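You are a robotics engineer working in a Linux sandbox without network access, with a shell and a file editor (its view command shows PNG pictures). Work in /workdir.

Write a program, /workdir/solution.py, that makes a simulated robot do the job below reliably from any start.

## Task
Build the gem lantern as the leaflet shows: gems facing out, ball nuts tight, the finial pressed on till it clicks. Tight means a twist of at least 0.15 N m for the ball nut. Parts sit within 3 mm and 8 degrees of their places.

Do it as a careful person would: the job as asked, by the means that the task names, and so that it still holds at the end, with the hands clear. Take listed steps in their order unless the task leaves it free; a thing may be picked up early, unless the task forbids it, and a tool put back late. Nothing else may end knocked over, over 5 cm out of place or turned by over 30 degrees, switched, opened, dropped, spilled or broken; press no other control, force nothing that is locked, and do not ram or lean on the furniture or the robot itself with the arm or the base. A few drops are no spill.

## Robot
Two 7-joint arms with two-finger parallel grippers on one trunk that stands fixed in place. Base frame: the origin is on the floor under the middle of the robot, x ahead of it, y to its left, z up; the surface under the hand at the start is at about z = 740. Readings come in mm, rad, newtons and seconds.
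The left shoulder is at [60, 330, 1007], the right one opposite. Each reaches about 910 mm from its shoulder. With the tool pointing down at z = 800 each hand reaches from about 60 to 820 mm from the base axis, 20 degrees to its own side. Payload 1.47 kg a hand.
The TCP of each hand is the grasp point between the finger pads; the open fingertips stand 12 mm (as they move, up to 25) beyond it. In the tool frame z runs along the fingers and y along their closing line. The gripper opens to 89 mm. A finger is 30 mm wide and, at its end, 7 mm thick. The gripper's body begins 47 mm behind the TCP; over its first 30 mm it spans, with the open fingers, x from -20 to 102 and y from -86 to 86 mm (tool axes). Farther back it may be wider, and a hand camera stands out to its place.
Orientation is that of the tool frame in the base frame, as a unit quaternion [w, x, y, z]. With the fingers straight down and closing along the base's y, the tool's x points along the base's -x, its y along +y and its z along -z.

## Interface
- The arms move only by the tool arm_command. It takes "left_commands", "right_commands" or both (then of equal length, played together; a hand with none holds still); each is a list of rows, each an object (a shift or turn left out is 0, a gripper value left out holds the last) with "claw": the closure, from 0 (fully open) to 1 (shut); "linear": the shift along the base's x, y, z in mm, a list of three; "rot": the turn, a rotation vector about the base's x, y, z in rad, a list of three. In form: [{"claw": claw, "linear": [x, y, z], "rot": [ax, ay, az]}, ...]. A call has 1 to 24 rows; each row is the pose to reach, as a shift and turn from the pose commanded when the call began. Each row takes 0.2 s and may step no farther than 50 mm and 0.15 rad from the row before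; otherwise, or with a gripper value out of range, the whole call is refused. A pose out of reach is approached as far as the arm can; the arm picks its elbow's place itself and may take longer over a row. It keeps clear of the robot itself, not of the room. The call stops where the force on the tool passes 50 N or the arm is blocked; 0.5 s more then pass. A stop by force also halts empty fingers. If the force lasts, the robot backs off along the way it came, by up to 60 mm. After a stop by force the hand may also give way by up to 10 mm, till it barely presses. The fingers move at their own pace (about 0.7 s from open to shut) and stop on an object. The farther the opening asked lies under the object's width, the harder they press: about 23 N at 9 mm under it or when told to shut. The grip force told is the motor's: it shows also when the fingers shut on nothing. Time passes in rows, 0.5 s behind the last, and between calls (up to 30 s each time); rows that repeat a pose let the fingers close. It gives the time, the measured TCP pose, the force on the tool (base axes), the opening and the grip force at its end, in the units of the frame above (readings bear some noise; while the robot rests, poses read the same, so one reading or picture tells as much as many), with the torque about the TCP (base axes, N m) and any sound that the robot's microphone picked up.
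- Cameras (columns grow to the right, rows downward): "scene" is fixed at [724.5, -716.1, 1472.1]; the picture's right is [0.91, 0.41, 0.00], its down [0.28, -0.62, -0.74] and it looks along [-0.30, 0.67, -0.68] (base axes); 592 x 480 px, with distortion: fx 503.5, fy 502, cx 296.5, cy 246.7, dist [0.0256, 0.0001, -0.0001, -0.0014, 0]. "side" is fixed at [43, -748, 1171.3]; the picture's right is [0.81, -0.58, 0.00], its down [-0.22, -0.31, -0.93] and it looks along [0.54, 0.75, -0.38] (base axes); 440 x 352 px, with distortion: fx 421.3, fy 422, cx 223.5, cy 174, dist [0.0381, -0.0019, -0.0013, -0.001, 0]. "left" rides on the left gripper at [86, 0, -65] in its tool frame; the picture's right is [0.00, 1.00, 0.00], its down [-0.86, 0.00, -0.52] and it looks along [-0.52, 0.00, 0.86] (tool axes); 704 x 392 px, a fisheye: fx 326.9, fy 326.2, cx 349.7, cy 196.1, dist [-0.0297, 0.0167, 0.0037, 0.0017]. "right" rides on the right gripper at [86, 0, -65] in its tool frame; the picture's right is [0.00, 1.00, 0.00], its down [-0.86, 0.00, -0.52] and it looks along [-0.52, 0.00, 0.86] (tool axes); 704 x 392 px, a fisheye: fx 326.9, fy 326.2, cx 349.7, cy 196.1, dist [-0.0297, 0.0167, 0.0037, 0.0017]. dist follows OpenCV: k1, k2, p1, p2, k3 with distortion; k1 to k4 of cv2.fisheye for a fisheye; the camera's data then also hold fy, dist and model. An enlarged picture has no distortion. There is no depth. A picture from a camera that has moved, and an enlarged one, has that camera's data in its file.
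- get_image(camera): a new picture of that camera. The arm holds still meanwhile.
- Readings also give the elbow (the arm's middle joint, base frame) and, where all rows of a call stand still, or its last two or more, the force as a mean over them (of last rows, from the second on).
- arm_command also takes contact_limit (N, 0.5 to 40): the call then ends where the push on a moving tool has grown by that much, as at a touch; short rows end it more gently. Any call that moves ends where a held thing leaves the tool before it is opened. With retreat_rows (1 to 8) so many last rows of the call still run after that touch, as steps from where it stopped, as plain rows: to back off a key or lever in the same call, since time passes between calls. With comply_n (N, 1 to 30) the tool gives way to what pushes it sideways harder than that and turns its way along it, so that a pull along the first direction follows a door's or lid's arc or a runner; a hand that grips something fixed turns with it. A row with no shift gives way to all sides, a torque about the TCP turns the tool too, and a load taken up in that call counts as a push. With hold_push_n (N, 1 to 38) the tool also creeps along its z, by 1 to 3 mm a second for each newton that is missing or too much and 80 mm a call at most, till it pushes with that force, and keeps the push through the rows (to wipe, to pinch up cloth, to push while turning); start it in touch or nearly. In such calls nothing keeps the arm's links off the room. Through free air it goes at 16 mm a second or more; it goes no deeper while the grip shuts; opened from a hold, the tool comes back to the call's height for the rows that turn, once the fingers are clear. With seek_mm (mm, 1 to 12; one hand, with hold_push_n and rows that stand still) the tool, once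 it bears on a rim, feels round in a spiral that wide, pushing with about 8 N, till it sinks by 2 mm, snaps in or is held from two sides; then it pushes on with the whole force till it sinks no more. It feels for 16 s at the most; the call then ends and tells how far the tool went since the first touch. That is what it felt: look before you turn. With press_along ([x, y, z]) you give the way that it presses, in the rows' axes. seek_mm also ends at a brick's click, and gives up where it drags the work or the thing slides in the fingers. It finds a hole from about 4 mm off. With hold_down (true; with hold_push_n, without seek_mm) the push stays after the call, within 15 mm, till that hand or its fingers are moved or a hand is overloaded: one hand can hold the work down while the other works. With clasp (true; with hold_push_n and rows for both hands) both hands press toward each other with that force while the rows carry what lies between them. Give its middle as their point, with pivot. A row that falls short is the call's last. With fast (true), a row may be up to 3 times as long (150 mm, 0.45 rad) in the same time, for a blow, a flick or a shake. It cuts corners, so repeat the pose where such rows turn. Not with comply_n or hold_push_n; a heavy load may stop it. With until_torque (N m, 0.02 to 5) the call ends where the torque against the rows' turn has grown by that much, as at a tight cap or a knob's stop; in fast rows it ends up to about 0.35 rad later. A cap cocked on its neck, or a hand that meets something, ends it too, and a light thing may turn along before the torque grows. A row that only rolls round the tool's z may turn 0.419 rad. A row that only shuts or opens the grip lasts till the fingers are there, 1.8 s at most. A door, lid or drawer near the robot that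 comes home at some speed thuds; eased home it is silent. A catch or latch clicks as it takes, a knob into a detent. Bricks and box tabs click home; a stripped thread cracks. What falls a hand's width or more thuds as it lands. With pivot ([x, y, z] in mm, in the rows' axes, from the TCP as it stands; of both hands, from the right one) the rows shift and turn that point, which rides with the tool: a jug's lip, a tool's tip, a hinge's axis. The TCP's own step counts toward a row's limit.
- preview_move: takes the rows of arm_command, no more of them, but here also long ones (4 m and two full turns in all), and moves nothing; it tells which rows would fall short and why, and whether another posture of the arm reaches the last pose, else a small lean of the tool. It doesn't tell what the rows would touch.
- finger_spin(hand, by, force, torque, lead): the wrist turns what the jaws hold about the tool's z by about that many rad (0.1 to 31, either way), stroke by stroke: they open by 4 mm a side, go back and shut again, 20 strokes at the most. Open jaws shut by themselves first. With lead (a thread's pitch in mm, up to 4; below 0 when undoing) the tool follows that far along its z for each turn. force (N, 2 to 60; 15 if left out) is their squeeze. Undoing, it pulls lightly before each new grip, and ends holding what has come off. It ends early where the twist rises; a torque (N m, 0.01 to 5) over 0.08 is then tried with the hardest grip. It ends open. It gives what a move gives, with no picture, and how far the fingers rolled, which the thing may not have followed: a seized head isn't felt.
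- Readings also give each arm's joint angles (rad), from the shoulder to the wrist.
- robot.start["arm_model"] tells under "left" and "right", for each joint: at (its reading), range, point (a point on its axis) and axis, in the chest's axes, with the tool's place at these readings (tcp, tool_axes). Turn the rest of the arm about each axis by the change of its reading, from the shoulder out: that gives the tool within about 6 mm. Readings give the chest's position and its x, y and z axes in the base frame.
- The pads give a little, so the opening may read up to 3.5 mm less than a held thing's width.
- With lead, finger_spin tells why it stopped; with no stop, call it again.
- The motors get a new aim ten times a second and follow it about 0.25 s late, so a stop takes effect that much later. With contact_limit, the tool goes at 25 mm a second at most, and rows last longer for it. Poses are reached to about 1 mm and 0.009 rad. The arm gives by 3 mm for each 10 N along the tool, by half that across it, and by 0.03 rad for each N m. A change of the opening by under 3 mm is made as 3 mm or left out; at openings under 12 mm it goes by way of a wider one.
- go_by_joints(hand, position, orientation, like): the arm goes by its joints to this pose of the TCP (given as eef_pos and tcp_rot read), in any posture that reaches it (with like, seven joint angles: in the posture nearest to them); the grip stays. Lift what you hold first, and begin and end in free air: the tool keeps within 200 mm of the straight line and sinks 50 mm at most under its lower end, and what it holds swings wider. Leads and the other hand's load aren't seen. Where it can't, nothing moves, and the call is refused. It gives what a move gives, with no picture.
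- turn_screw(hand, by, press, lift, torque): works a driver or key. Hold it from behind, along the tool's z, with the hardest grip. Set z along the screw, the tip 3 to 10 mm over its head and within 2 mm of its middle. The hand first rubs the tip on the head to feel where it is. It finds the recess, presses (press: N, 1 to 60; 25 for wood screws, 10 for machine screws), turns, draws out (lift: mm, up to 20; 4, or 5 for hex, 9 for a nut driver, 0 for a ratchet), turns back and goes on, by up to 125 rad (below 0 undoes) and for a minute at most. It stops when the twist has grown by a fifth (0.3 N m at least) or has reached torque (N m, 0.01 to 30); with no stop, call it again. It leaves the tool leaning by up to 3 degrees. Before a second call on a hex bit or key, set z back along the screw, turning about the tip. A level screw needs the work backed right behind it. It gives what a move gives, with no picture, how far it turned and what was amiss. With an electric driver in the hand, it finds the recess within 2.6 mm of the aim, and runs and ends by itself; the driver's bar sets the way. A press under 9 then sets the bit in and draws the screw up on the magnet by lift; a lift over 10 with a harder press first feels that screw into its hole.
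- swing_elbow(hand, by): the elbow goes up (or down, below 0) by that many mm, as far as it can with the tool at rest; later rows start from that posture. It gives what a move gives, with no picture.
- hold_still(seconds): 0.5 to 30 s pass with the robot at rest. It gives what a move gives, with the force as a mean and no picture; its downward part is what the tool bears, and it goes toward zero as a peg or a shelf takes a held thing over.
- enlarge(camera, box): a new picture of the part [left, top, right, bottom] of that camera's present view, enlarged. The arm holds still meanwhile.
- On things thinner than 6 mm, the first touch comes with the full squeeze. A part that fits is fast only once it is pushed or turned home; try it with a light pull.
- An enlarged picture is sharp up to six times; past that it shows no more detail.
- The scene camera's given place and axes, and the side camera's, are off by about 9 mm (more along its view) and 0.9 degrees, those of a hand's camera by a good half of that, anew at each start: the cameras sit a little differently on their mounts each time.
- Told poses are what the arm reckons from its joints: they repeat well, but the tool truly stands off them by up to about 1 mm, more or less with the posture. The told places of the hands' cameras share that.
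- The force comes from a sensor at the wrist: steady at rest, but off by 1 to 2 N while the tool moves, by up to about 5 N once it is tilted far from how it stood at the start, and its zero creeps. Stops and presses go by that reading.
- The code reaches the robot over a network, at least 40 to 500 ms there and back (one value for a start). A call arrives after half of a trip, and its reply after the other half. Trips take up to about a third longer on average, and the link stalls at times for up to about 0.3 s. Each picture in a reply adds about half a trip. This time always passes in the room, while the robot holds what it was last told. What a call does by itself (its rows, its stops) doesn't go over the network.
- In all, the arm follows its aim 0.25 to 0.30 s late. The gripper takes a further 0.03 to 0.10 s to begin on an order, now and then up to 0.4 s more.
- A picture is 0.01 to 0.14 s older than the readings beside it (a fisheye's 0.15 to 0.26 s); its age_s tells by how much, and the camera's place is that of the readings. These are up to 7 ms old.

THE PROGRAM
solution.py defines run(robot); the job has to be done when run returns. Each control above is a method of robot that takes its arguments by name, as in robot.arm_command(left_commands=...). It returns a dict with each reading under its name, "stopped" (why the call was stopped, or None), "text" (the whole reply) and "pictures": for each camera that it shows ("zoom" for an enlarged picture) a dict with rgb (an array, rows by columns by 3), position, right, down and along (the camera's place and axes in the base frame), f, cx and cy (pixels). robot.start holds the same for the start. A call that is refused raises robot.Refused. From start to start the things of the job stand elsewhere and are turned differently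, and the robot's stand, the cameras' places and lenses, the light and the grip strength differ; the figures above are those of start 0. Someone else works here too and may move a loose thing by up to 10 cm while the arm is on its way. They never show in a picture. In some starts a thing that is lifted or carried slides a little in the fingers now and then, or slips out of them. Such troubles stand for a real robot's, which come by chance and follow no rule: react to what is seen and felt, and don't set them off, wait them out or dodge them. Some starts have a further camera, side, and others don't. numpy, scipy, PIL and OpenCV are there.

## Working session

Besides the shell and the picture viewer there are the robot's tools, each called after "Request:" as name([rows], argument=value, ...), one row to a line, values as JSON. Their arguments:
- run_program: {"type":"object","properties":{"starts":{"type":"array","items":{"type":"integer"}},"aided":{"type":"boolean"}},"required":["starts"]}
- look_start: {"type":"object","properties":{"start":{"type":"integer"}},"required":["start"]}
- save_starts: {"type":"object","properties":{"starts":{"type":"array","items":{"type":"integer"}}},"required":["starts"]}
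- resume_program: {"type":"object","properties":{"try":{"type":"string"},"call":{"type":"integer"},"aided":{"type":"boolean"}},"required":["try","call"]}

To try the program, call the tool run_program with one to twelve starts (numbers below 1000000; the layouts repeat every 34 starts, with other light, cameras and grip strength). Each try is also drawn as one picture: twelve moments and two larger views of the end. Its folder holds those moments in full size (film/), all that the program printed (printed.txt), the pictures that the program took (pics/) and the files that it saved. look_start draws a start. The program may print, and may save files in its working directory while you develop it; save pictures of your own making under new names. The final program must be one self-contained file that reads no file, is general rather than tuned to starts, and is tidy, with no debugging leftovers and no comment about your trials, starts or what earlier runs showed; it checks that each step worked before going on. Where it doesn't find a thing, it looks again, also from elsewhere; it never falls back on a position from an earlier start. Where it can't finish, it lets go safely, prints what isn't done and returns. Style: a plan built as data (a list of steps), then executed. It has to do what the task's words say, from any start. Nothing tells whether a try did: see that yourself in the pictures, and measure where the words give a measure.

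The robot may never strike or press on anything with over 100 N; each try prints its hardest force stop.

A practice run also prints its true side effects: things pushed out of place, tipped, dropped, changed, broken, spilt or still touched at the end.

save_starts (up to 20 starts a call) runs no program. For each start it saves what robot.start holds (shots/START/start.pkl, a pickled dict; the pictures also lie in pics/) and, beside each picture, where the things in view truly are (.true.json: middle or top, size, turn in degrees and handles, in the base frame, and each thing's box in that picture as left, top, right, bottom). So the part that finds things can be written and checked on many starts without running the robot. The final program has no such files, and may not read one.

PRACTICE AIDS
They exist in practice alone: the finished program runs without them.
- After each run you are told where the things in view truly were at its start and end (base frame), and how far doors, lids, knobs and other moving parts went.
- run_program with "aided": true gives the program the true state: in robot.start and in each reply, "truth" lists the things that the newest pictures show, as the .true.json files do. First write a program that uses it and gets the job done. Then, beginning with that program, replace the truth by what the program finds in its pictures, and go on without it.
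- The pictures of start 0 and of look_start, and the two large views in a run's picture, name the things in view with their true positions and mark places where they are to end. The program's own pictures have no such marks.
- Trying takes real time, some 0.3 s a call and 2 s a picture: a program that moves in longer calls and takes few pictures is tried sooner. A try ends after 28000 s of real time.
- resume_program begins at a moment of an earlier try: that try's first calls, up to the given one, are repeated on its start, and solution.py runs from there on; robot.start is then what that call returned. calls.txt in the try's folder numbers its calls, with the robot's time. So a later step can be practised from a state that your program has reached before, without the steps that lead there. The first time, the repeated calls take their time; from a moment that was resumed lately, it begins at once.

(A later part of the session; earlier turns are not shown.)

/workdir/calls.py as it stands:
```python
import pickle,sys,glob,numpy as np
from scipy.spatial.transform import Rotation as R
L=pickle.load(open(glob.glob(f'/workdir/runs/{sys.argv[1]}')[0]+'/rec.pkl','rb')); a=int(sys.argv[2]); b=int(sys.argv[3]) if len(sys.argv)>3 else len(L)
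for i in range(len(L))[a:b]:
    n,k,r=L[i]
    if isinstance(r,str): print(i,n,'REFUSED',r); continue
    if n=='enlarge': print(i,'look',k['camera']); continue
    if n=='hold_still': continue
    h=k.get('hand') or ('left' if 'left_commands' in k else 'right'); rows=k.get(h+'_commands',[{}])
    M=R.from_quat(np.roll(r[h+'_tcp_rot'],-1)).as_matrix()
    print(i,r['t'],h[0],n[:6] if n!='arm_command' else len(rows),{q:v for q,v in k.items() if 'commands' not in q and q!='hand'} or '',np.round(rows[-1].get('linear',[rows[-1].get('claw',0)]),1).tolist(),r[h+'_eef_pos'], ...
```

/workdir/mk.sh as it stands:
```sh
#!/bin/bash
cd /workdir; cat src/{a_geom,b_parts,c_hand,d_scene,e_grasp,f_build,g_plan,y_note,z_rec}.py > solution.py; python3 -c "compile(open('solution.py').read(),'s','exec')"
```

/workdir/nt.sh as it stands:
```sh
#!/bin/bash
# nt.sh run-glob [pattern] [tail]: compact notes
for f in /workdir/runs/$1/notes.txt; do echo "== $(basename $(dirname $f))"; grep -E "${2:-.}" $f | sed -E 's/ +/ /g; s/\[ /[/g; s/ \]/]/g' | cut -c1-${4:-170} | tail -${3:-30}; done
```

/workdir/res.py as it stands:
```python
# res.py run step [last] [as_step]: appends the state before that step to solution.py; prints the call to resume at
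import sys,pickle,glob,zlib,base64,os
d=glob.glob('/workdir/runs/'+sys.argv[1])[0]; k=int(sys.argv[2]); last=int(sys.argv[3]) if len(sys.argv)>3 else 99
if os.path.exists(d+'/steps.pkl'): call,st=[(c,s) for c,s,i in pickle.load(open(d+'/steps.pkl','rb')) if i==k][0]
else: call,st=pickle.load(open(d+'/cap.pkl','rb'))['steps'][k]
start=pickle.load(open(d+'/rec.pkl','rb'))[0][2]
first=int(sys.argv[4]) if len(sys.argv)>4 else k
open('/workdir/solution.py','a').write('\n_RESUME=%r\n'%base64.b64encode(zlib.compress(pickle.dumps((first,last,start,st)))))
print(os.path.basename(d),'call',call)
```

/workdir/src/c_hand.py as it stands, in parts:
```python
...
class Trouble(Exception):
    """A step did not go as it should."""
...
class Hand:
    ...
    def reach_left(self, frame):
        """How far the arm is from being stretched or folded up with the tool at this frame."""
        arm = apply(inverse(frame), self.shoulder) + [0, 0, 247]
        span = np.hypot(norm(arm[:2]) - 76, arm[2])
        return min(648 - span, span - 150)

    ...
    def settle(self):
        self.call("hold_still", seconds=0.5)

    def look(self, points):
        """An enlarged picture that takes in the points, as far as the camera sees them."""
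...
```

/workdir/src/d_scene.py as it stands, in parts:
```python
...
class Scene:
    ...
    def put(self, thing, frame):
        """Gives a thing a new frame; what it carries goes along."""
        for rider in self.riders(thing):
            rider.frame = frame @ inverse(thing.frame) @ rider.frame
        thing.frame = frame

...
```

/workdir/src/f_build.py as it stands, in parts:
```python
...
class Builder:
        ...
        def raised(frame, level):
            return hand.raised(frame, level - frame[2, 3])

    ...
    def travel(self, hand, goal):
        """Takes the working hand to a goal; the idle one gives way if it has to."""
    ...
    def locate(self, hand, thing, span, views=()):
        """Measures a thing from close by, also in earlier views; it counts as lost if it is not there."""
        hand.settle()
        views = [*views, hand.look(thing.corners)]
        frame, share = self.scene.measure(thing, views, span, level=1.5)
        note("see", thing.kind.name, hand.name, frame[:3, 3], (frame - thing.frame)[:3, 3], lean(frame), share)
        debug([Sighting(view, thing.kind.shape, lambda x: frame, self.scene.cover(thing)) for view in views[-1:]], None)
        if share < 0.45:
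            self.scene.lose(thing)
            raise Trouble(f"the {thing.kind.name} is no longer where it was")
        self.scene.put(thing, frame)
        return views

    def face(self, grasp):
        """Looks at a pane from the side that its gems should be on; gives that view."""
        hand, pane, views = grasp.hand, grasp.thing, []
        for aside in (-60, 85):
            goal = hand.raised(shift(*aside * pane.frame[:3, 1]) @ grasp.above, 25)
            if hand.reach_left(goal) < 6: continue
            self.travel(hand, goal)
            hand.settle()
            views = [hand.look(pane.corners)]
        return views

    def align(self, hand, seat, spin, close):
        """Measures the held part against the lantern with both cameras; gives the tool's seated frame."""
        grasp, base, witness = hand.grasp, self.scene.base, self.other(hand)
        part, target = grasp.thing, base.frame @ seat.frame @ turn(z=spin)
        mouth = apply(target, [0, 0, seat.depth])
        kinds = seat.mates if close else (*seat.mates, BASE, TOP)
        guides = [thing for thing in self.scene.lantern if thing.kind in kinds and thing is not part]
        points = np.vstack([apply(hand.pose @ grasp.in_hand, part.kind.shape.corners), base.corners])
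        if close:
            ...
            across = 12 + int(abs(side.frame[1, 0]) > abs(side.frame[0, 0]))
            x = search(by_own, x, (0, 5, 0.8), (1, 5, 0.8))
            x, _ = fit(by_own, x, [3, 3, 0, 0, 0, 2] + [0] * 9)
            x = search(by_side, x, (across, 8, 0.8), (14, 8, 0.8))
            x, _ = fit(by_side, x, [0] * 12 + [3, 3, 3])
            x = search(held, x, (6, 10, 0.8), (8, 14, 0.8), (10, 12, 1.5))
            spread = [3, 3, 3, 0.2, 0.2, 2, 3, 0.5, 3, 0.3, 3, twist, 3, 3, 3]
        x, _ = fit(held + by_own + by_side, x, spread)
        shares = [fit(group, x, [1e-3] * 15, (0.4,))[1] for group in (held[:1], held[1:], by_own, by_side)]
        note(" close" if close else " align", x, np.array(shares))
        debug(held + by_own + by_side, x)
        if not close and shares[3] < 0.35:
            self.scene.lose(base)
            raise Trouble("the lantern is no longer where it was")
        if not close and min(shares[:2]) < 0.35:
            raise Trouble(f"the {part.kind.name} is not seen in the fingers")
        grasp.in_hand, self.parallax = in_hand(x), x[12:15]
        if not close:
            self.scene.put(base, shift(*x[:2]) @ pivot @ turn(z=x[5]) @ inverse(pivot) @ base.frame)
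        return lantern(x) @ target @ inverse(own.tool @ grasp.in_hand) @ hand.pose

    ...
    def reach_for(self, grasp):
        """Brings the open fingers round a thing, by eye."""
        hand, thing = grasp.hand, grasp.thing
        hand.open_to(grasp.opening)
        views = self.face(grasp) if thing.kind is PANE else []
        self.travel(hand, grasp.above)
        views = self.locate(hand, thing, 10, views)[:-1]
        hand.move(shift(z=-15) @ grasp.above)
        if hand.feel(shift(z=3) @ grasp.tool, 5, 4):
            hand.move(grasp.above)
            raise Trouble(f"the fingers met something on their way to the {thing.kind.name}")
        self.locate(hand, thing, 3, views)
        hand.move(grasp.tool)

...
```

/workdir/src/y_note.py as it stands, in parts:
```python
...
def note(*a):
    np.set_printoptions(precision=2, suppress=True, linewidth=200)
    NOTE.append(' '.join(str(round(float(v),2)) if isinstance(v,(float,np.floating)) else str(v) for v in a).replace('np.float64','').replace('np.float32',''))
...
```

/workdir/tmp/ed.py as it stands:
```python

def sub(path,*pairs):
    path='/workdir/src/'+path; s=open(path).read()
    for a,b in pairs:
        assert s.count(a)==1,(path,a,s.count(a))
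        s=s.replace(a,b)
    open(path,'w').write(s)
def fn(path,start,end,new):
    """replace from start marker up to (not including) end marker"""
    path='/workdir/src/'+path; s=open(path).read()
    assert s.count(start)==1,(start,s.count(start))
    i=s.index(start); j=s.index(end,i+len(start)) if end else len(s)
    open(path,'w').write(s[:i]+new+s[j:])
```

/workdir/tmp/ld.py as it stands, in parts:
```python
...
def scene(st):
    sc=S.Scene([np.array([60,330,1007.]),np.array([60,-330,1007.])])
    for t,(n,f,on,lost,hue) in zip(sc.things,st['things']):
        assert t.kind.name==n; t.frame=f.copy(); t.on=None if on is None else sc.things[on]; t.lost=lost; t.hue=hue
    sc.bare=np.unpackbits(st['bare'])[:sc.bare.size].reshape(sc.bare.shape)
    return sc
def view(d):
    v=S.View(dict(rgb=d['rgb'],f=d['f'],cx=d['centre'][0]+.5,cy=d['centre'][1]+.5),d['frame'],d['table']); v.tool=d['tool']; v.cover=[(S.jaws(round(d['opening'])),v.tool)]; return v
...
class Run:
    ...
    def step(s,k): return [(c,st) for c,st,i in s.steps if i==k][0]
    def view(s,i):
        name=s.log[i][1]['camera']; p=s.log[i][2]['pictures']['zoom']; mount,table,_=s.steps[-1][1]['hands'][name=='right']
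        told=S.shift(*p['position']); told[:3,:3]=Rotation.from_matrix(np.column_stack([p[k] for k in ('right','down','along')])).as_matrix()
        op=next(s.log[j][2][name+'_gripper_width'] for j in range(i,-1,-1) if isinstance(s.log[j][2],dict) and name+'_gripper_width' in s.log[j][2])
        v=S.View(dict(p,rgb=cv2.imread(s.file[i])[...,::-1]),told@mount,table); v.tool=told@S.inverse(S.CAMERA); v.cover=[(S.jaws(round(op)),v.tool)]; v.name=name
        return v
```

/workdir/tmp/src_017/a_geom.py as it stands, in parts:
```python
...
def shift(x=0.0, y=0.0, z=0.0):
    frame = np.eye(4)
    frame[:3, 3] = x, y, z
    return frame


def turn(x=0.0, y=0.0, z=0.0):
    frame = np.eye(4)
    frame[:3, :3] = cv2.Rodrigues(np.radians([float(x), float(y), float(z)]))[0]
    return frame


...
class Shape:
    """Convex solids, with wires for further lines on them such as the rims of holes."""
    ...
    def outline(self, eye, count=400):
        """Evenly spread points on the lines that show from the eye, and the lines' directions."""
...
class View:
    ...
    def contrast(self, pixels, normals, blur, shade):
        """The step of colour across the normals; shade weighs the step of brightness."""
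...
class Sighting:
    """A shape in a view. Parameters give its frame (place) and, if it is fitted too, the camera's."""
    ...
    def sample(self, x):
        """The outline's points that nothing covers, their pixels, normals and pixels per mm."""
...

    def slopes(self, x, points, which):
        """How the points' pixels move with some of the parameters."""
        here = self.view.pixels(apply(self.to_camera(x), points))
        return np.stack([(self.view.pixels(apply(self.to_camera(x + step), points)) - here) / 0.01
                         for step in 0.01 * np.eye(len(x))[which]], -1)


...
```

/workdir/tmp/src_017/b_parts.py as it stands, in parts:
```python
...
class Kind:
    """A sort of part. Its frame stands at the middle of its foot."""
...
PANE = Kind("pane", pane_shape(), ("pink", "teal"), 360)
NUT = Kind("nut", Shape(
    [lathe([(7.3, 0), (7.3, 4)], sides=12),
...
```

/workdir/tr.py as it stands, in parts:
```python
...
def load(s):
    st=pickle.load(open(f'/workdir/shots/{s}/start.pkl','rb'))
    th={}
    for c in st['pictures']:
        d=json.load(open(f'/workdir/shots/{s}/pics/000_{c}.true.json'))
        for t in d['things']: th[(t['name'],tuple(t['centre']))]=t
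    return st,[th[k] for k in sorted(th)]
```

View /workdir/tmp/o.png

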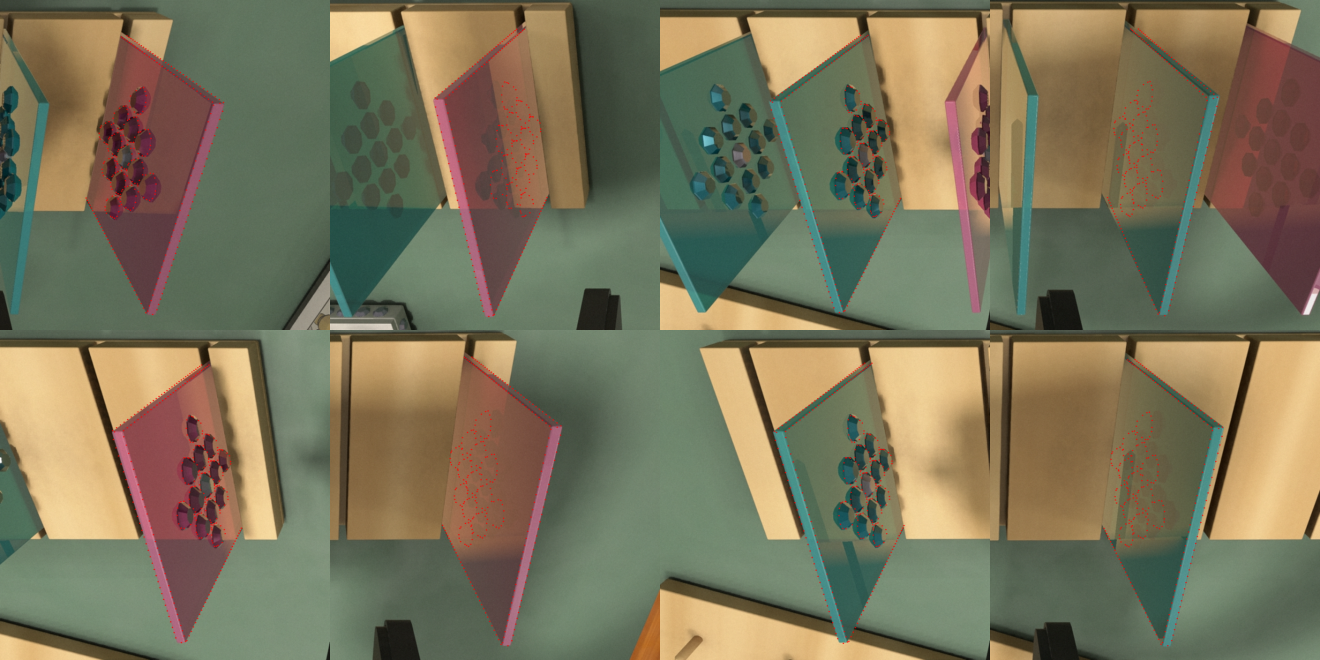

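```bash
cd /workdir/tmp && python3 - <<'E'
from ed import *
sub('a_geom.py',('''    def slopes(self, x, points, which):''','''    def strength(self, x):
        """The typical step of colour along the outline."""
        _, pixels, normals, _ = self.sample(x)
        line = pixels[:, None] + np.arange(-2, 3)[:, None] * normals[:, None]
        return np.median(self.view.contrast(line, normals[:, None], 1.2, self.shade).max(1)) if len(line) else 0.0

    def slopes(self, x, points, which):'''))
sub('b_parts.py',('''NUT = Kind("nut"''','''GEMS = Shape(PANE.shape.solids[1:])
NUT = Kind("nut"'''))
fn('f_build.py','    def face(self','    def align(','''    def look_at_face(self, grasp):
        """A view of a pane from the side that its gems should be on."""
        hand, pane = grasp.hand, grasp.thing
        for aside in (85, 65, 45):
            goal = hand.raised(shift(*aside * pane.frame[:3, 1]) @ grasp.above, 25)
            if hand.reach_left(goal) > 6:
                self.travel(hand, goal)
                hand.settle()
                return hand.look(pane.corners)
        raise Trouble("the pane's face cannot be seen")

''')
sub('f_build.py',
('''        views = self.face(grasp) if thing.kind is PANE else []
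        self.travel(hand, grasp.above)
        views = self.locate(hand, thing, 10, views)[:-1]
''','''        views = [self.look_at_face(grasp)] if thing.kind is PANE else []
        self.travel(hand, grasp.above)
        self.locate(hand, thing, 10, views)
        note(" gems", [Sighting(v, GEMS, lambda x: thing.frame).strength(None) for v in views]) if views else None
        if views and Sighting(views[0], GEMS, lambda x: thing.frame).strength(None) < 0.11:
            thing.frame = thing.frame @ turn(z=180)
            raise Trouble("the pane's gems are on its other side")
'''),
('''        self.scene.put(thing, frame)
        return views
''','''        self.scene.put(thing, frame)
'''),
('''for group in (held[:1], held[1:], by_own, by_side)]''','''for group in (held, held[1:], by_own, by_side)]'''),
('''if not close and min(shares[:2]) < 0.35:''','''if not close and shares[0] < 0.45:'''))
E
cd .. && ./mk.sh && python3 res.py 018_start5 15
```

```text
018_start5 call 235
```

```bash
cd /workdir && head -2 runs/018_start5/calls.txt; wc -l runs/018_start5/calls.txt; tail -1 runs/018_start5/calls.txt
```

```text
1 0.9 s arm_command
2 1.9 s arm_command
540 runs/018_start5/calls.txt
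540 1034.4 s enlarge
```

```bash
cd /workdir && sed -i "s|^print(os.path.basename(d),'call',call)|print(os.path.basename(d),'call',call+len(open(d+'/calls.txt').readlines())-len(pickle.load(open(d+'/rec.pkl','rb')))+1)|" res.py && ./mk.sh && python3 res.py 018_start5 15
```

```text
018_start5 call 511
```

Request:
resume_program(try="018_start5", call=511)

```text
start 5: the program ran to its end; ended at 1879 s after 292 calls; force stops 0; side effects: none; picture: runs/019_start5/film.png
truly, at the start (base frame, mm): lantern base middle [422.0, 86.0, 804.0], turned -179.0 degrees; grooved post middle [507.0, 442.0, 802.0], turned -109.0 degrees; gem pane middle [427.0, 267.0, 793.0], turned -88.0 degrees; grooved post middle [556.0, 425.0, 802.0], turned -109.0 degrees; gem pane middle [475.0, 268.0, 793.0], turned -88.0 degrees; grooved post middle [605.0, 407.0, 802.0], turned -109.0 degrees; gem pane middle [571.0, 271.0, 793.0], turned -88.0 degrees; grooved post middle [654.0, 390.0, 802.0], turned -109.0 degrees; gem pane middle [523.0, 270.0, 793.0], turned -88.0 degrees; votive holder middle [621.0, 10.0, 756.0], turned -164.0 degrees; votive candle middle [583.0, -217.0, 779.0], turned 83.0 degrees; lantern top middle [434.0, -53.0, 749.0], turned 178.0 degrees; lantern dome middle [378.0, -349.0, 762.0], turned 43.0 degrees; ball nut middle [456.0, -245.0, 752.0], turned -122.0 degrees; ball nut middle [587.0, -86.0, 752.0], turned -152.0 degrees; ball nut middle [392.0, -188.0, 752.0], turned -160.0 degrees
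truly, at the end (base frame, mm): lantern base middle [421.0, 87.0, 804.0], turned -179.0 degrees; grooved post middle [378.0, 43.0, 804.0], turned -179.0 degrees; gem pane middle [422.0, 42.0, 805.0], turned 1.0 degrees; grooved post middle [376.0, 131.0, 804.0], turned -88.0 degrees; gem pane middle [376.0, 87.0, 805.0], turned -89.0 degrees; grooved post middle [464.0, 132.0, 804.0], turned -88.0 degrees; gem pane middle [421.0, 133.0, 805.0], turned -179.0 degrees; grooved post middle [466.0, 44.0, 804.0], turned 180.0 degrees; gem pane middle [467.0, 89.0, 805.0], turned 91.0 degrees; votive holder middle [421.0, 88.0, 774.0], turned 166.0 degrees; votive candle middle [421.0, 89.0, 801.0], turned 114.0 degrees; lantern top middle [421.0, 87.0, 863.0], turned -89.0 degrees; lantern dome middle [422.0, 87.0, 887.0], turned 75.0 degrees; ball nut middle [377.0, 42.0, 871.0], turned -117.0 degrees; ball nut middle [376.0, 130.0, 871.0], turned -156.0 degrees; ball nut middle [464.0, 132.0, 871.0], turned -174.0 degrees
The lantern is built.
```

```bash
cd /workdir && ./nt.sh 019_start5 'STEP|spin|nut z|press|TROUBLE|down|plan|finial|dome' 70 150
```

```text
== 019_start5
STEP 15 0 fit_part 1
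plan nut 3.21 left None
 down nut [0. 0.] [-0.66 0.24 4.68] [-2. 4. 2.8]
STEP 16 31 tighten 18
spin fingers rolled: 14.992 | strokes: 6 [-0.4 -0.1 -3.] 34.3 [0. 0.2 -0.4] 198.93 59.59
spin fingers rolled: 14.992 | strokes: 6 [-0.2 0.3 -1.1] 34.3 [0. 0.4 -0.1] 59.56 99.7
spin fingers rolled: 8.116 | strokes: 5 | stopped: the twist at the wrist rose to the torque asked for [0.6 0.4 -0.8] 34.3 [0.3 0.2 -0.1] 99.85 158.28
 nut z [-46.42 45.03 119.96]
STEP 17 52 fit_part 21
plan nut 3.25 right None
TROUBLE 1242.4 the nut slipped out of the fingers
plan nut 3.25 right None
 down nut [0. 0.] [-0.42 -0.08 5.17] [-2.8 -2.7 3.2]
STEP 18 139 tighten 50
spin fingers rolled: 14.992 | strokes: 7 [-1.1 -0.7 -1.] 34.3 [0.1 -0.4 -0.3] 147.07 187.6
spin fingers rolled: 14.992 | strokes: 6 [-1.2 -2. -1.6] 34.3 [0. -0.3 -0.3] 187.55 47.68
spin fingers rolled: 7.802 | strokes: 5 | stopped: the twist at the wrist rose to the torque asked for [-0.4 0.2 -0.5] 34.3 [0.3 -0.4 -0.3] 47.75 173.
 nut z [-45.67 -43.65 119.13]
STEP 19 160 fit_part 53
plan nut 3.22 right None
 down nut [0. 0.] [-0.36 -0.71 4.86] [-2.8 -2.7 2.8]
STEP 20 190 tighten 63
spin fingers rolled: 14.992 | strokes: 6 [-1.3 -0.1 -0.9] 34.8 [0.3 -0.6 -0.4] 123.52 164.41
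spin fingers rolled: 14.992 | strokes: 7 [-0.3 -0.1 -2.4] 34.3 [0.2 -0.6 -0.5] 164.4 204.89
spin fingers rolled: 7.994 | strokes: 5 | stopped: the twist at the wrist rose to the torque asked for [-0.2 -2.4 -0.5] 34.3 [0.1 -0.5 -0.5] 204.75 13
 nut z [43.65 -44.11 119.15]
STEP 21 211 fit_part 66
plan dome 3.62 right None
see dome right [379.12 -350.38 742.59] [-0.38 -2.87 2.59] 0.0 0.98 d034
see dome right [379.03 -350.44 742.17] [-0.09 -0.06 -0.42] 0.0 0.92 d035
 down dome [0. 0.] [-0. 0.24 -0.88] [-0.6 -0.3 3.2]
see dome right [421.92 87.34 866.96] [0.03 0.22 -0.04] 0.0 0.94 d038
STEP 22 239 fit_part 76
plan finial 9.45 left None
see finial left [337.4 -55.67 748.27] [0.02 0.63 -1.23] 90.0 0.89 d039
see finial left [337.16 -55.83 748.5] [-0.25 -0.16 0.23] 90.0 0.89 d040
 down finial [0. 0.] [-0.01 -0.33 0.68] [-0.9 0.7 4.9]
see finial left [421.27 88.68 901.16] [0.09 -0.84 -1.52] 0.0 0.77 d043
STEP 23 274 press 83
see finial left [421.2 88.14 902.29] [0.03 -1.39 -0.39] 0.0 0.78 d044
see finial left [419.26 87.93 900.19] [-1.94 -0.2 -2.09] 0.0 0.87 d045
press 15 [1.3 -0.3 0.3] [0.2 0.3 1.]
press 25 snap [2.7 -0.7 -8.1] [-3. 5.1 22.3]
see finial left [421.6 87.82 901.12] [2.34 -0.12 0.92] 0.0 0.77 d046
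STEP 24 290 withdraw 85
```

```bash
cd /workdir && python3 calls.py 019_start5 60 66 | cut -c1-200; python3 calls.py 019_start5 282 290 | cut -c1-200;  ./nt.sh 019_start5 'nut \[' 3 200; python3 - <<'E'
import cv2
m=cv2.imread('/workdir/runs/019_start5/film.png'); cv2.imwrite('/workdir/tmp/o.png',m[600:])
E
```

```text
60 look right
61 1234.0 r 1  [0.6, -1.2, -2.9] [457.3, -246.5, 771.4] yaw 134 tilt 15 F [0.0, -0.4, 0.1] w 38.4 
62 1235.2 r 1  [0.9] [457.4, -246.4, 771.5] yaw 134 tilt 15 F [0.2, -0.3, 0.2] w 22.3 
63 1240.2 l 18  [-86.0, 389.1, 110.8] [289.9, 520.1, 1046.0] yaw -179 tilt 0 F [0.1, -0.1, -0.5] w 34.3 
64 1242.4 r 16  [-75.0, 288.4, 152.5] [441.3, -182.7, 924.2] yaw 138 tilt 15 F [0.2, -0.6, 0.0] w 12.5 stopped in row 9 (right hand): the held thing left the tool; the commanded pose is now the measur
65 1246.8 r 18  [-151.3, -337.3, 121.8] [290.1, -519.8, 1046.1] yaw -180 tilt 0 F [0.3, -0.3, -0.2] w 12.5 
282 look left
283 1856.1 l 1  [-2.0, 0.3, -4.9] [418.4, 88.0, 934.1] yaw -178 tilt 0 F [-0.1, 0.1, 0.4] w 35.3 
284 1857.1 l 1  [0.9] [418.4, 87.8, 933.8] yaw -178 tilt 0 F [-0.4, 0.7, 0.1] w 20.9 
285 1860.0 l 23 {'contact_limit': 15} [0.0, 0.0, -18.0] [419.7, 87.5, 934.1] yaw -179 tilt 0 F [0.2, 0.3, 1.0] w 20.9 stopped in row 11 (left hand): the force on the tool changed by as much as was ask
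286 1865.2 l 23 {'contact_limit': 25} [-1.3, 0.3, -18.3] [421.1, 87.1, 925.7] yaw -178 tilt 0 F [-3.0, 5.1, 22.3] w 20.9 
287 1866.9 l 1  [0.6] [420.9, 87.0, 925.7] yaw -178 tilt 0 F [0.0, 0.6, 0.4] w 33.1 
288 1867.9 l 2  [0.0, 0.0, 52.5] [417.1, 88.6, 967.9] yaw -178 tilt 0 F [-0.1, 0.9, 0.0] w 33.1 
== 019_start5
nut [((0.97), (0.97), [573.0, -376.0], 0)]
 down nut [0. 0.] [-0.42 -0.08 5.17] [-2.8 -2.7 3.2]
 down nut [0. 0.] [-0.36 -0.71 4.86] [-2.8 -2.7 2.8]
```

View /workdir/tmp/o.png

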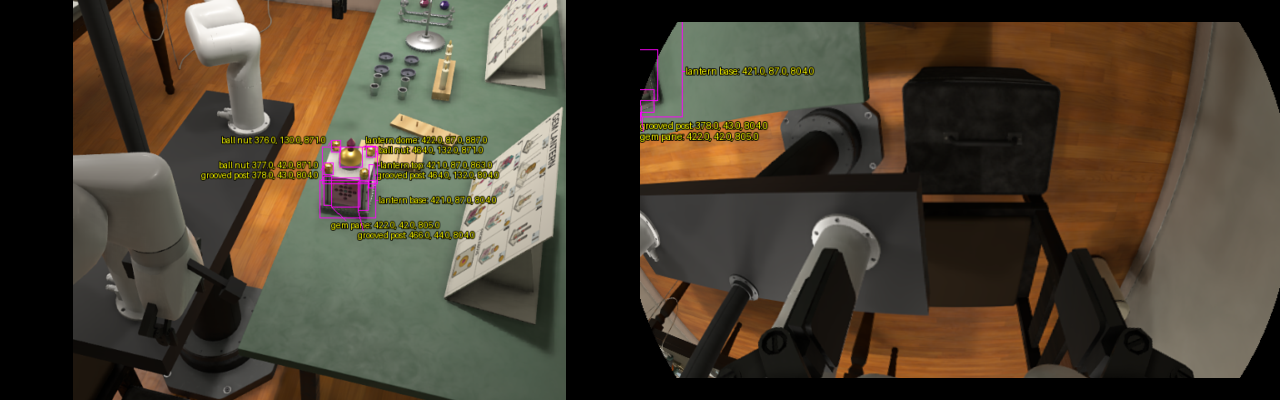

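```bash
cd /workdir && ./nt.sh 019_start5 'see nut.* 7[34][0-9]\.' 12 120; python3 - <<'E'
import pickle
L=pickle.load(open('/workdir/runs/019_start5/rec.pkl','rb'))
for i,(n,k,r) in enumerate(L):
    if isinstance(r,dict) and 'heard' in r.get('text',''): print(i,r['text'].partition('heard')[2])
print([ [round(v) for v in r['linear']] for r in L[64][1]['right_commands']])
E
```

```text
== 019_start5
see nut left [587.06 -85.18 740.33] [-1.05 -0.54 0.33] 0.0 1.0 d001
see nut left [586.63 -85.17 740.53] [-0.43 0.01 0.21] 0.0 1.0 d002
see nut right [456.01 -244.71 740.52] [-0.21 -0.17 0.52] 0.0 0.99 d011
see nut right [456.64 -245.53 740.92] [0.63 -0.82 0.4] 0.0 1.0 d012
see nut right [572.5 -377.28 740.24] [-0.65 -1.62 0.24] 0.0 0.96 d013
see nut right [572.09 -376.99 740.11] [-0.41 0.29 -0.13] 0.0 0.98 d014
see nut right [624. -294.81 740.16] [-1.03 -1.1 0.16] 0.0 0.99 d024
see nut right [624.3 -295.86 740.98] [0.3 -1.06 0.81] 0.0 0.95 d025
64 : thud
stopped in row 9 (right hand): the held thing left the tool; the commanded pose is now the measured one
286 : snap
[[0, 0, 16], [0, 0, 54], [0, 0, 99], [0, 0, 137], [0, 0, 153], [-2, 8, 153], [-8, 30, 153], [-16, 62, 153], [-26, 102, 153], [-37, 144, 153], [-49, 187, 153], [-59, 226, 153], [-67, 258, 153], [-73, 280, 153], [-75, 288, 153], [-75, 288, 153]]
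```

```bash
cd /workdir && ./mk.sh
```

```text
(no output)
```

Request:
run_program(starts=[102,104,109,114,120,131])

```text
start 102: the program ran to its end; ended at 1293 s after 595 calls; force stops 0; side effects: ln nut is still touched; picture: runs/020_start102/film.png
truly, at the start (base frame, mm): lantern base middle [682.0, 92.0, 804.0], turned -114.0 degrees; grooved post middle [472.0, 397.0, 802.0], turned -72.0 degrees; gem pane middle [446.0, 285.0, 793.0], turned -88.0 degrees; grooved post middle [521.0, 414.0, 802.0], turned -72.0 degrees; gem pane middle [494.0, 287.0, 793.0], turned -88.0 degrees; grooved post middle [570.0, 430.0, 802.0], turned -72.0 degrees; gem pane middle [590.0, 290.0, 793.0], turned -88.0 degrees; grooved post middle [619.0, 446.0, 802.0], turned -72.0 degrees; gem pane middle [542.0, 288.0, 793.0], turned -88.0 degrees; votive holder middle [676.0, -75.0, 756.0], turned 73.0 degrees; votive candle middle [779.0, -281.0, 779.0], turned 120.0 degrees; lantern top middle [484.0, -8.0, 749.0], turned -155.0 degrees; lantern dome middle [435.0, -337.0, 762.0], turned -138.0 degrees; ball nut middle [586.0, -316.0, 752.0], turned -24.0 degrees; ball nut middle [586.0, -374.0, 752.0], turned -92.0 degrees; ball nut middle [844.0, -129.0, 752.0], turned 117.0 degrees
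truly, at the end (base frame, mm): lantern base middle [639.0, 109.0, 804.0], turned -115.0 degrees; grooved post middle [618.0, 166.0, 804.0], turned -25.0 degrees; gem pane middle [681.0, 90.0, 805.0], turned 65.0 degrees; grooved post middle [581.0, 87.0, 804.0], turned -25.0 degrees; gem pane middle [621.0, 67.0, 805.0], turned -25.0 degrees; grooved post middle [661.0, 50.0, 804.0], turned -25.0 degrees; gem pane middle [599.0, 127.0, 805.0], turned -115.0 degrees; grooved post middle [698.0, 130.0, 804.0], turned -23.0 degrees; gem pane middle [659.0, 149.0, 805.0], turned 156.0 degrees; votive holder middle [640.0, 108.0, 774.0], turned 138.0 degrees; votive candle middle [640.0, 108.0, 801.0], turned -174.0 degrees; lantern top middle [640.0, 108.0, 863.0], turned -114.0 degrees; lantern dome middle [435.0, -337.0, 762.0], turned -138.0 degrees; ball nut middle [662.0, 38.0, 908.0], turned 14.0 degrees; ball nut middle [581.0, 87.0, 871.0], turned -88.0 degrees; ball nut middle [844.0, -129.0, 752.0], turned 117.0 degrees
Not done: fit a nut: the right arm stopped short: out of reach.

start 104: the program ran to its end; ended at 1448 s after 638 calls; force stops 0; side effects: none; picture: runs/020_start104/film.png
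truly, at the start (base frame, mm): lantern base middle [677.0, 54.0, 804.0], turned 118.0 degrees; grooved post middle [543.0, 373.0, 802.0], turned -83.0 degrees; gem pane middle [561.0, 239.0, 793.0], turned -102.0 degrees; grooved post middle [595.0, 379.0, 802.0], turned -83.0 degrees; gem pane middle [608.0, 229.0, 793.0], turned -102.0 degrees; grooved post middle [646.0, 385.0, 802.0], turned -83.0 degrees; gem pane middle [702.0, 209.0, 793.0], turned -102.0 degrees; grooved post middle [698.0, 392.0, 802.0], turned -83.0 degrees; gem pane middle [655.0, 219.0, 793.0], turned -102.0 degrees; votive holder middle [590.0, -254.0, 756.0], turned 146.0 degrees; votive candle middle [660.0, -142.0, 779.0], turned 73.0 degrees; lantern top middle [438.0, -61.0, 749.0], turned -7.0 degrees; lantern dome middle [666.0, -213.0, 762.0], turned -5.0 degrees; ball nut middle [444.0, -164.0, 752.0], turned 8.0 degrees; ball nut middle [521.0, -271.0, 752.0], turned -18.0 degrees; ball nut middle [550.0, 44.0, 752.0], turned 35.0 degrees
truly, at the end (base frame, mm): lantern base middle [627.0, 72.0, 804.0], turned 115.0 degrees; grooved post middle [648.0, 131.0, 804.0], turned -66.0 degrees; gem pane middle [608.0, 113.0, 805.0], turned -155.0 degrees; grooved post middle [568.0, 93.0, 804.0], turned -65.0 degrees; gem pane middle [586.0, 53.0, 805.0], turned -65.0 degrees; grooved post middle [607.0, 14.0, 804.0], turned -65.0 degrees; gem pane middle [647.0, 31.0, 805.0], turned 25.0 degrees; grooved post middle [686.0, 51.0, 804.0], turned -65.0 degrees; gem pane middle [669.0, 91.0, 805.0], turned 116.0 degrees; votive holder middle [627.0, 72.0, 774.0], turned 128.0 degrees; votive candle middle [627.0, 73.0, 801.0], turned 53.0 degrees; lantern top middle [628.0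, 72.0, 863.0], turned 25.0 degrees; lantern dome middle [666.0, -213.0, 762.0], turned -5.0 degrees; ball nut middle [648.0, 131.0, 871.0], turned 17.0 degrees; ball nut middle [606.0, 14.0, 871.0], turned -25.0 degrees; ball nut middle [550.0, 44.0, 752.0], turned 35.0 degrees
Not done: fit a nut: no nut can be taken to its place.

start 109: the program ran to its end; ended at 1860 s after 776 calls; force stops 0; side effects: none; picture: runs/020_start109/film.png
truly, at the start (base frame, mm): lantern base middle [294.0, 76.0, 804.0], turned -76.0 degrees; grooved post middle [284.0, 419.0, 802.0], turned -104.0 degrees; gem pane middle [318.0, 262.0, 793.0], turned -97.0 degrees; grooved post middle [334.0, 407.0, 802.0], turned -104.0 degrees; gem pane middle [365.0, 255.0, 793.0], turned -97.0 degrees; grooved post middle [384.0, 394.0, 802.0], turned -104.0 degrees; gem pane middle [460.0, 243.0, 793.0], turned -97.0 degrees; grooved post middle [435.0, 382.0, 802.0], turned -104.0 degrees; gem pane middle [413.0, 249.0, 793.0], turned -97.0 degrees; votive holder middle [531.0, -187.0, 756.0], turned 45.0 degrees; votive candle middle [476.0, -290.0, 779.0], turned -99.0 degrees; lantern top middle [376.0, -126.0, 749.0], turned 76.0 degrees; lantern dome middle [332.0, -273.0, 762.0], turned 111.0 degrees; ball nut middle [654.0, -134.0, 752.0], turned 158.0 degrees; ball nut middle [516.0, 92.0, 752.0], turned 168.0 degrees; ball nut middle [461.0, 91.0, 752.0], turned 10.0 degrees
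truly, at the end (base frame, mm): lantern base middle [291.0, 78.0, 804.0], turned -77.0 degrees; grooved post middle [345.0, 45.0, 804.0], turned -167.0 degrees; gem pane middle [302.0, 33.0, 805.0], turned 13.0 degrees; grooved post middle [259.0, 25.0, 804.0], turned -77.0 degrees; gem pane middle [336.0, 88.0, 805.0], turned 103.0 degrees; grooved post middle [239.0, 111.0, 804.0], turned -77.0 degrees; gem pane middle [281.0, 122.0, 805.0], turned -167.0 degrees; grooved post middle [325.0, 130.0, 804.0], turned -167.0 degrees; gem pane middle [248.0, 67.0, 805.0], turned -77.0 degrees; votive holder middle [292.0, 78.0, 774.0], turned 88.0 degrees; votive candle middle [291.0, 78.0, 801.0], turned -57.0 degrees; lantern top middle [293.0, 77.0, 863.0], turned 103.0 degrees; lantern dome middle [293.0, 77.0, 887.0], turned 153.0 degrees; ball nut middle [344.0, 45.0, 871.0], turned 140.0 degrees; ball nut middle [239.0, 111.0, 871.0], turned -150.0 degrees; ball nut middle [324.0, 131.0, 871.0], turned -19.0 degrees
The lantern is built.

start 114: the program ran to its end; ended at 1922 s after 746 calls; force stops 0; side effects: none; picture: runs/020_start114/film.png
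truly, at the start (base frame, mm): lantern base middle [464.0, 149.0, 804.0], turned 32.0 degrees; grooved post middle [415.0, 493.0, 802.0], turned -118.0 degrees; gem pane middle [517.0, 298.0, 793.0], turned -89.0 degrees; grooved post middle [461.0, 468.0, 802.0], turned -118.0 degrees; gem pane middle [565.0, 299.0, 793.0], turned -89.0 degrees; grooved post middle [506.0, 444.0, 802.0], turned -118.0 degrees; gem pane middle [661.0, 300.0, 793.0], turned -89.0 degrees; grooved post middle [552.0, 420.0, 802.0], turned -118.0 degrees; gem pane middle [613.0, 299.0, 793.0], turned -89.0 degrees; votive holder middle [594.0, 62.0, 756.0], turned 70.0 degrees; votive candle middle [596.0, -10.0, 779.0], turned 140.0 degrees; lantern top middle [452.0, -101.0, 749.0], turned -78.0 degrees; lantern dome middle [728.0, -148.0, 762.0], turned 153.0 degrees; ball nut middle [552.0, -155.0, 752.0], turned 66.0 degrees; ball nut middle [662.0, 95.0, 752.0], turned 107.0 degrees; ball nut middle [460.0, -290.0, 752.0], turned 46.0 degrees
truly, at the end (base frame, mm): lantern base middle [462.0, 150.0, 804.0], turned 33.0 degrees; grooved post middle [524.0, 136.0, 804.0], turned -148.0 degrees; gem pane middle [439.0, 188.0, 805.0], turned -147.0 degrees; grooved post middle [450.0, 89.0, 804.0], turned -57.0 degrees; gem pane middle [425.0, 125.0, 805.0], turned -57.0 degrees; grooved post middle [476.0, 210.0, 804.0], turned -147.0 degrees; gem pane middle [487.0, 111.0, 805.0], turned 33.0 degrees; grooved post middle [402.0, 163.0, 804.0], turned -147.0 degrees; gem pane middle [502.0, 174.0, 805.0], turned 123.0 degrees; votive holder middle [463.0, 149.0, 774.0], turned 146.0 degrees; votive candle middle [464.0, 149.0, 801.0], turned 157.0 degrees; lantern top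 middle [463.0, 149.0, 863.0], turned -58.0 degrees; lantern dome middle [464.0, 150.0, 887.0], turned 155.0 degrees; ball nut middle [402.0, 163.0, 871.0], turned 62.0 degrees; ball nut middle [476.0, 210.0, 871.0], turned 95.0 degrees; ball nut middle [449.0, 89.0, 871.0], turned 30.0 degrees
Not done: press home a finial: the right arm stopped short: out of reach.

start 120: the program ran to its end; ended at 167 s after 93 calls; force stops 0; side effects: none; picture: runs/020_start120/film.png
truly, at the start (base frame, mm): lantern base middle [478.0, 119.0, 804.0], turned 67.0 degrees; grooved post middle [566.0, 475.0, 802.0], turned -93.0 degrees; gem pane middle [532.0, 326.0, 793.0], turned -102.0 degrees; grooved post middle [618.0, 472.0, 802.0], turned -93.0 degrees; gem pane middle [579.0, 316.0, 793.0], turned -102.0 degrees; grooved post middle [670.0, 469.0, 802.0], turned -93.0 degrees; gem pane middle [673.0, 297.0, 793.0], turned -102.0 degrees; grooved post middle [722.0, 466.0, 802.0], turned -93.0 degrees; gem pane middle [626.0, 307.0, 793.0], turned -102.0 degrees; votive holder middle [644.0, 84.0, 756.0], turned 153.0 degrees; votive candle middle [385.0, -174.0, 779.0], turned -85.0 degrees; lantern top middle [425.0, -64.0, 749.0], turned 83.0 degrees; lantern dome middle [459.0, -224.0, 762.0], turned 126.0 degrees; ball nut middle [690.0, -251.0, 752.0], turned 85.0 degrees; ball nut middle [633.0, 9.0, 752.0], turned 57.0 degrees; ball nut middle [735.0, 111.0, 752.0], turned -173.0 degrees
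truly, at the end (base frame, mm): lantern base middle [478.0, 119.0, 804.0], turned 67.0 degrees; grooved post middle [566.0, 475.0, 802.0], turned -93.0 degrees; gem pane middle [532.0, 326.0, 793.0], turned -102.0 degrees; grooved post middle [618.0, 472.0, 802.0], turned -93.0 degrees; gem pane middle [579.0, 316.0, 793.0], turned -102.0 degrees; grooved post middle [670.0, 469.0, 802.0], turned -93.0 degrees; gem pane middle [673.0, 297.0, 793.0], turned -102.0 degrees; grooved post middle [722.0, 466.0, 802.0], turned -93.0 degrees; gem pane middle [626.0, 307.0, 793.0], turned -102.0 degrees; votive holder middle [478.0, 119.0, 774.0], turned -170.0 degrees; votive candle middle [385.0, -174.0, 779.0], turned -85.0 degrees; lantern top middle [425.0, -64.0, 749.0], turned 83.0 degrees; lantern dome middle [459.0, -224.0, 762.0], turned 126.0 degrees; ball nut middle [690.0, -251.0, 752.0], turned 85.0 degrees; ball nut middle [633.0, 9.0, 752.0], turned 57.0 degrees; ball nut middle [735.0, 111.0, 752.0], turned -173.0 degrees
Not done: fit a candle: the left arm stopped short: out of reach.

start 131: the program ran to its end; ended at 2126 s after 817 calls; force stops 0; side effects: none; picture: runs/020_start131/film.png
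truly, at the start (base frame, mm): lantern base middle [715.0, 142.0, 804.0], turned -35.0 degrees; grooved post middle [508.0, 459.0, 802.0], turned -81.0 degrees; gem pane middle [568.0, 323.0, 793.0], turned -102.0 degrees; grooved post middle [560.0, 467.0, 802.0], turned -81.0 degrees; gem pane middle [615.0, 314.0, 793.0], turned -102.0 degrees; grooved post middle [611.0, 475.0, 802.0], turned -81.0 degrees; gem pane middle [709.0, 294.0, 793.0], turned -102.0 degrees; grooved post middle [662.0, 483.0, 802.0], turned -81.0 degrees; gem pane middle [662.0, 304.0, 793.0], turned -102.0 degrees; votive holder middle [826.0, -180.0, 756.0], turned 133.0 degrees; votive candle middle [766.0, 6.0, 779.0], turned -109.0 degrees; lantern top middle [585.0, -92.0, 749.0], turned 3.0 degrees; lantern dome middle [533.0, 72.0, 762.0], turned -139.0 degrees; ball nut middle [571.0, -248.0, 752.0], turned 113.0 degrees; ball nut middle [505.0, -208.0, 752.0], turned -167.0 degrees; ball nut middle [443.0, -176.0, 752.0], turned -150.0 degrees
truly, at the end (base frame, mm): lantern base middle [642.0, 167.0, 804.0], turned -36.0 degrees; grooved post middle [580.0, 157.0, 804.0], turned -37.0 degrees; gem pane middle [605.0, 193.0, 805.0], turned -126.0 degrees; grooved post middle [632.0, 228.0, 804.0], turned -35.0 degrees; gem pane middle [615.0, 130.0, 805.0], turned -36.0 degrees; grooved post middle [651.0, 105.0, 804.0], turned -36.0 degrees; gem pane middle [678.0, 140.0, 805.0], turned 54.0 degrees; grooved post middle [703.0, 177.0, 804.0], turned -33.0 degrees; gem pane middle [669.0, 203.0, 805.0], turned 144.0 degrees; votive holder middle [642.0, 168.0, 774.0], turned -158.0 degrees; votive candle middle [642.0, 167.0, 801.0], turned -85.0 degrees; lantern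 top middle [642.0, 167.0, 863.0], turned 54.0 degrees; lantern dome middle [642.0, 166.0, 887.0], turned 7.0 degrees; ball nut middle [651.0, 106.0, 871.0], turned 106.0 degrees; ball nut middle [580.0, 157.0, 871.0], turned -127.0 degrees; ball nut middle [632.0, 229.0, 871.0], turned -125.0 degrees
Not done: press home a finial: the left arm stopped short: out of reach.
```

```bash
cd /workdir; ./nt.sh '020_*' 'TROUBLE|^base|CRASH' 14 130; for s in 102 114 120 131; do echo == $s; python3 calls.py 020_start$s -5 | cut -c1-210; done
```

```text
== 020_start102
base [((0.84), (0.95), [682.0, 92.0], 0)]
base -19.59 46 160 23.92
TROUBLE 1288.1 the right arm stopped short: out of reach
TROUBLE 1290.0 the right arm stopped short: out of reach
TROUBLE 1291.6 the right arm stopped short: out of reach
TROUBLE 1293.1 the right arm stopped short: out of reach
== 020_start104
base [((0.78), (0.98), [679.0, 53.0], 0)]
base -34.71 54 160 17.54
TROUBLE 126.2 the holder is no longer where it was
TROUBLE 1447.6 no nut can be taken to its place
TROUBLE 1447.6 no nut can be taken to its place
TROUBLE 1447.6 no nut can be taken to its place
TROUBLE 1447.6 no nut can be taken to its place
== 020_start109
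base [((0.78), (0.91), [294.0, 74.0], 0)]
TROUBLE 735.1 the nut slipped out of the fingers
== 020_start114
base [((0.74), (0.95), [464.0, 148.0], 0)]
TROUBLE 1743.0 the fingers did not close on the finial
TROUBLE 1826.0 the right arm stopped short: out of reach
TROUBLE 1858.7 the right arm stopped short: out of reach
TROUBLE 1890.7 the right arm stopped short: out of reach
TROUBLE 1921.5 the right arm stopped short: out of reach
== 020_start120
base [((0.8), (0.9), [482.0, 118.0], 0)]
TROUBLE 154.8 the left arm stopped short: out of reach
TROUBLE 158.8 the left arm stopped short: out of reach
TROUBLE 162.8 the left arm stopped short: out of reach
TROUBLE 166.7 the left arm stopped short: out of reach
== 020_start131
base [((0.8), (0.97), [717.0, 142.0], 0)]
base -34.8 78 160 39.9
TROUBLE 2026.7 the left arm stopped short: out of reach
TROUBLE 2064.8 the left arm stopped short: out of reach
TROUBLE 2095.7 the left arm stopped short: out of reach
TROUBLE 2126.0 the left arm stopped short: out of reach
== 102
591 look left
592 1288.1 r 1  [2.8, 10.6, -0.0] [658.9, 39.1, 924.5] yaw -175 tilt 14 F [-0.9, 0.1, 0.0] w 22.9 
593 1290.0 r 6  [3.3, 10.5, 0.2] [659.3, 39.1, 924.6] yaw -174 tilt 14 F [-0.7, 0.0, -0.2] w 22.9 
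594 1291.6 r 5  [2.9, 10.5, 0.1] [660.4, 38.0, 924.4] yaw -173 tilt 14 F [-0.5, 0.0, -0.3] w 22.9 
595 1293.1 r 5  [1.8, 11.6, 0.3] [660.5, 37.7, 925.2] yaw -173 tilt 13 F [-0.7, 0.2, -0.3] w 22.9 
== 114
742 1907.5 r 23 {'contact_limit': 15} [0.0, 0.0, -18.0] [463.7, 151.6, 935.8] yaw -102 tilt 0 F [0.2, 0.7, -0.3] w 19.2 stopped in row 14 (right hand): the force on the tool changed by as much as was asked; the
743 1912.9 r 23 {'contact_limit': 25} [-0.2, -0.3, -18.0] [464.2, 151.8, 935.2] yaw -102 tilt 0 F [-5.2, -6.2, 22.4] w 19.2 
744 1918.1 r 22 {'contact_limit': 36} [-0.7, -0.5, -17.4] [464.8, 154.2, 925.2] yaw -102 tilt 0 F [-5.5, -5.0, 30.2] w 19.2 
745 1920.1 r 1  [0.6] [464.9, 153.8, 925.2] yaw -102 tilt 0 F [0.1, 0.8, -0.7] w 30.8 
746 1921.5 r 2  [0.0, 0.0, 52.7] [462.8, 150.8, 953.0] yaw -102 tilt 0 F [0.0, 1.0, -0.8] w 30.8 
== 120
89 158.8 l 5  [-17.5, -52.9, -40.6] [400.6, -120.7, 903.8] yaw -168 tilt 0 F [-0.4, 0.1, -0.2] w 52.0 
90 161.5 l 1  [0.4] [400.4, -121.5, 904.2] yaw -168 tilt 0 F [-0.1, 0.0, -0.1] w 52.0 
91 162.8 l 5  [-17.2, -52.0, -39.9] [401.0, -121.7, 903.7] yaw -168 tilt 0 F [0.0, -0.4, 0.1] w 52.0 
92 165.4 l 1  [0.4] [401.1, -121.5, 903.3] yaw -168 tilt 0 F [-0.2, -0.1, 0.2] w 52.0 
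93 166.7 l 5  [-17.9, -52.0, -39.0] [400.8, -121.7, 902.5] yaw -168 tilt 0 F [-0.1, 0.0, 0.0] w 52.0 
== 131
813 2113.2 l 23 {'contact_limit': 15} [0.0, 0.0, -18.0] [641.9, 168.1, 933.8] yaw 98 tilt 0 F [-0.8, 1.1, 0.0] w 20.5 stopped in row 13 (left hand): the force on the tool changed by as much as was asked; the co
814 2118.7 l 23 {'contact_limit': 25} [0.3, 0.0, -17.8] [642.6, 166.3, 928.1] yaw 98 tilt 0 F [-9.1, 2.6, 18.3] w 19.7 
815 2122.7 l 16 {'contact_limit': 36} [-0.4, 1.8, -12.1] [642.7, 165.7, 925.1] yaw 99 tilt 0 F [-10.6, 2.3, 30.1] w 19.2 
816 2124.8 l 1  [0.6] [642.4, 166.0, 924.9] yaw 99 tilt 0 F [-0.1, 0.7, 0.1] w 30.8 
817 2126.0 l 2  [0.0, 0.0, 52.7] [641.6, 169.5, 955.7] yaw 98 tilt 0 F [-0.3, 1.3, -0.8] w 30.8 
```

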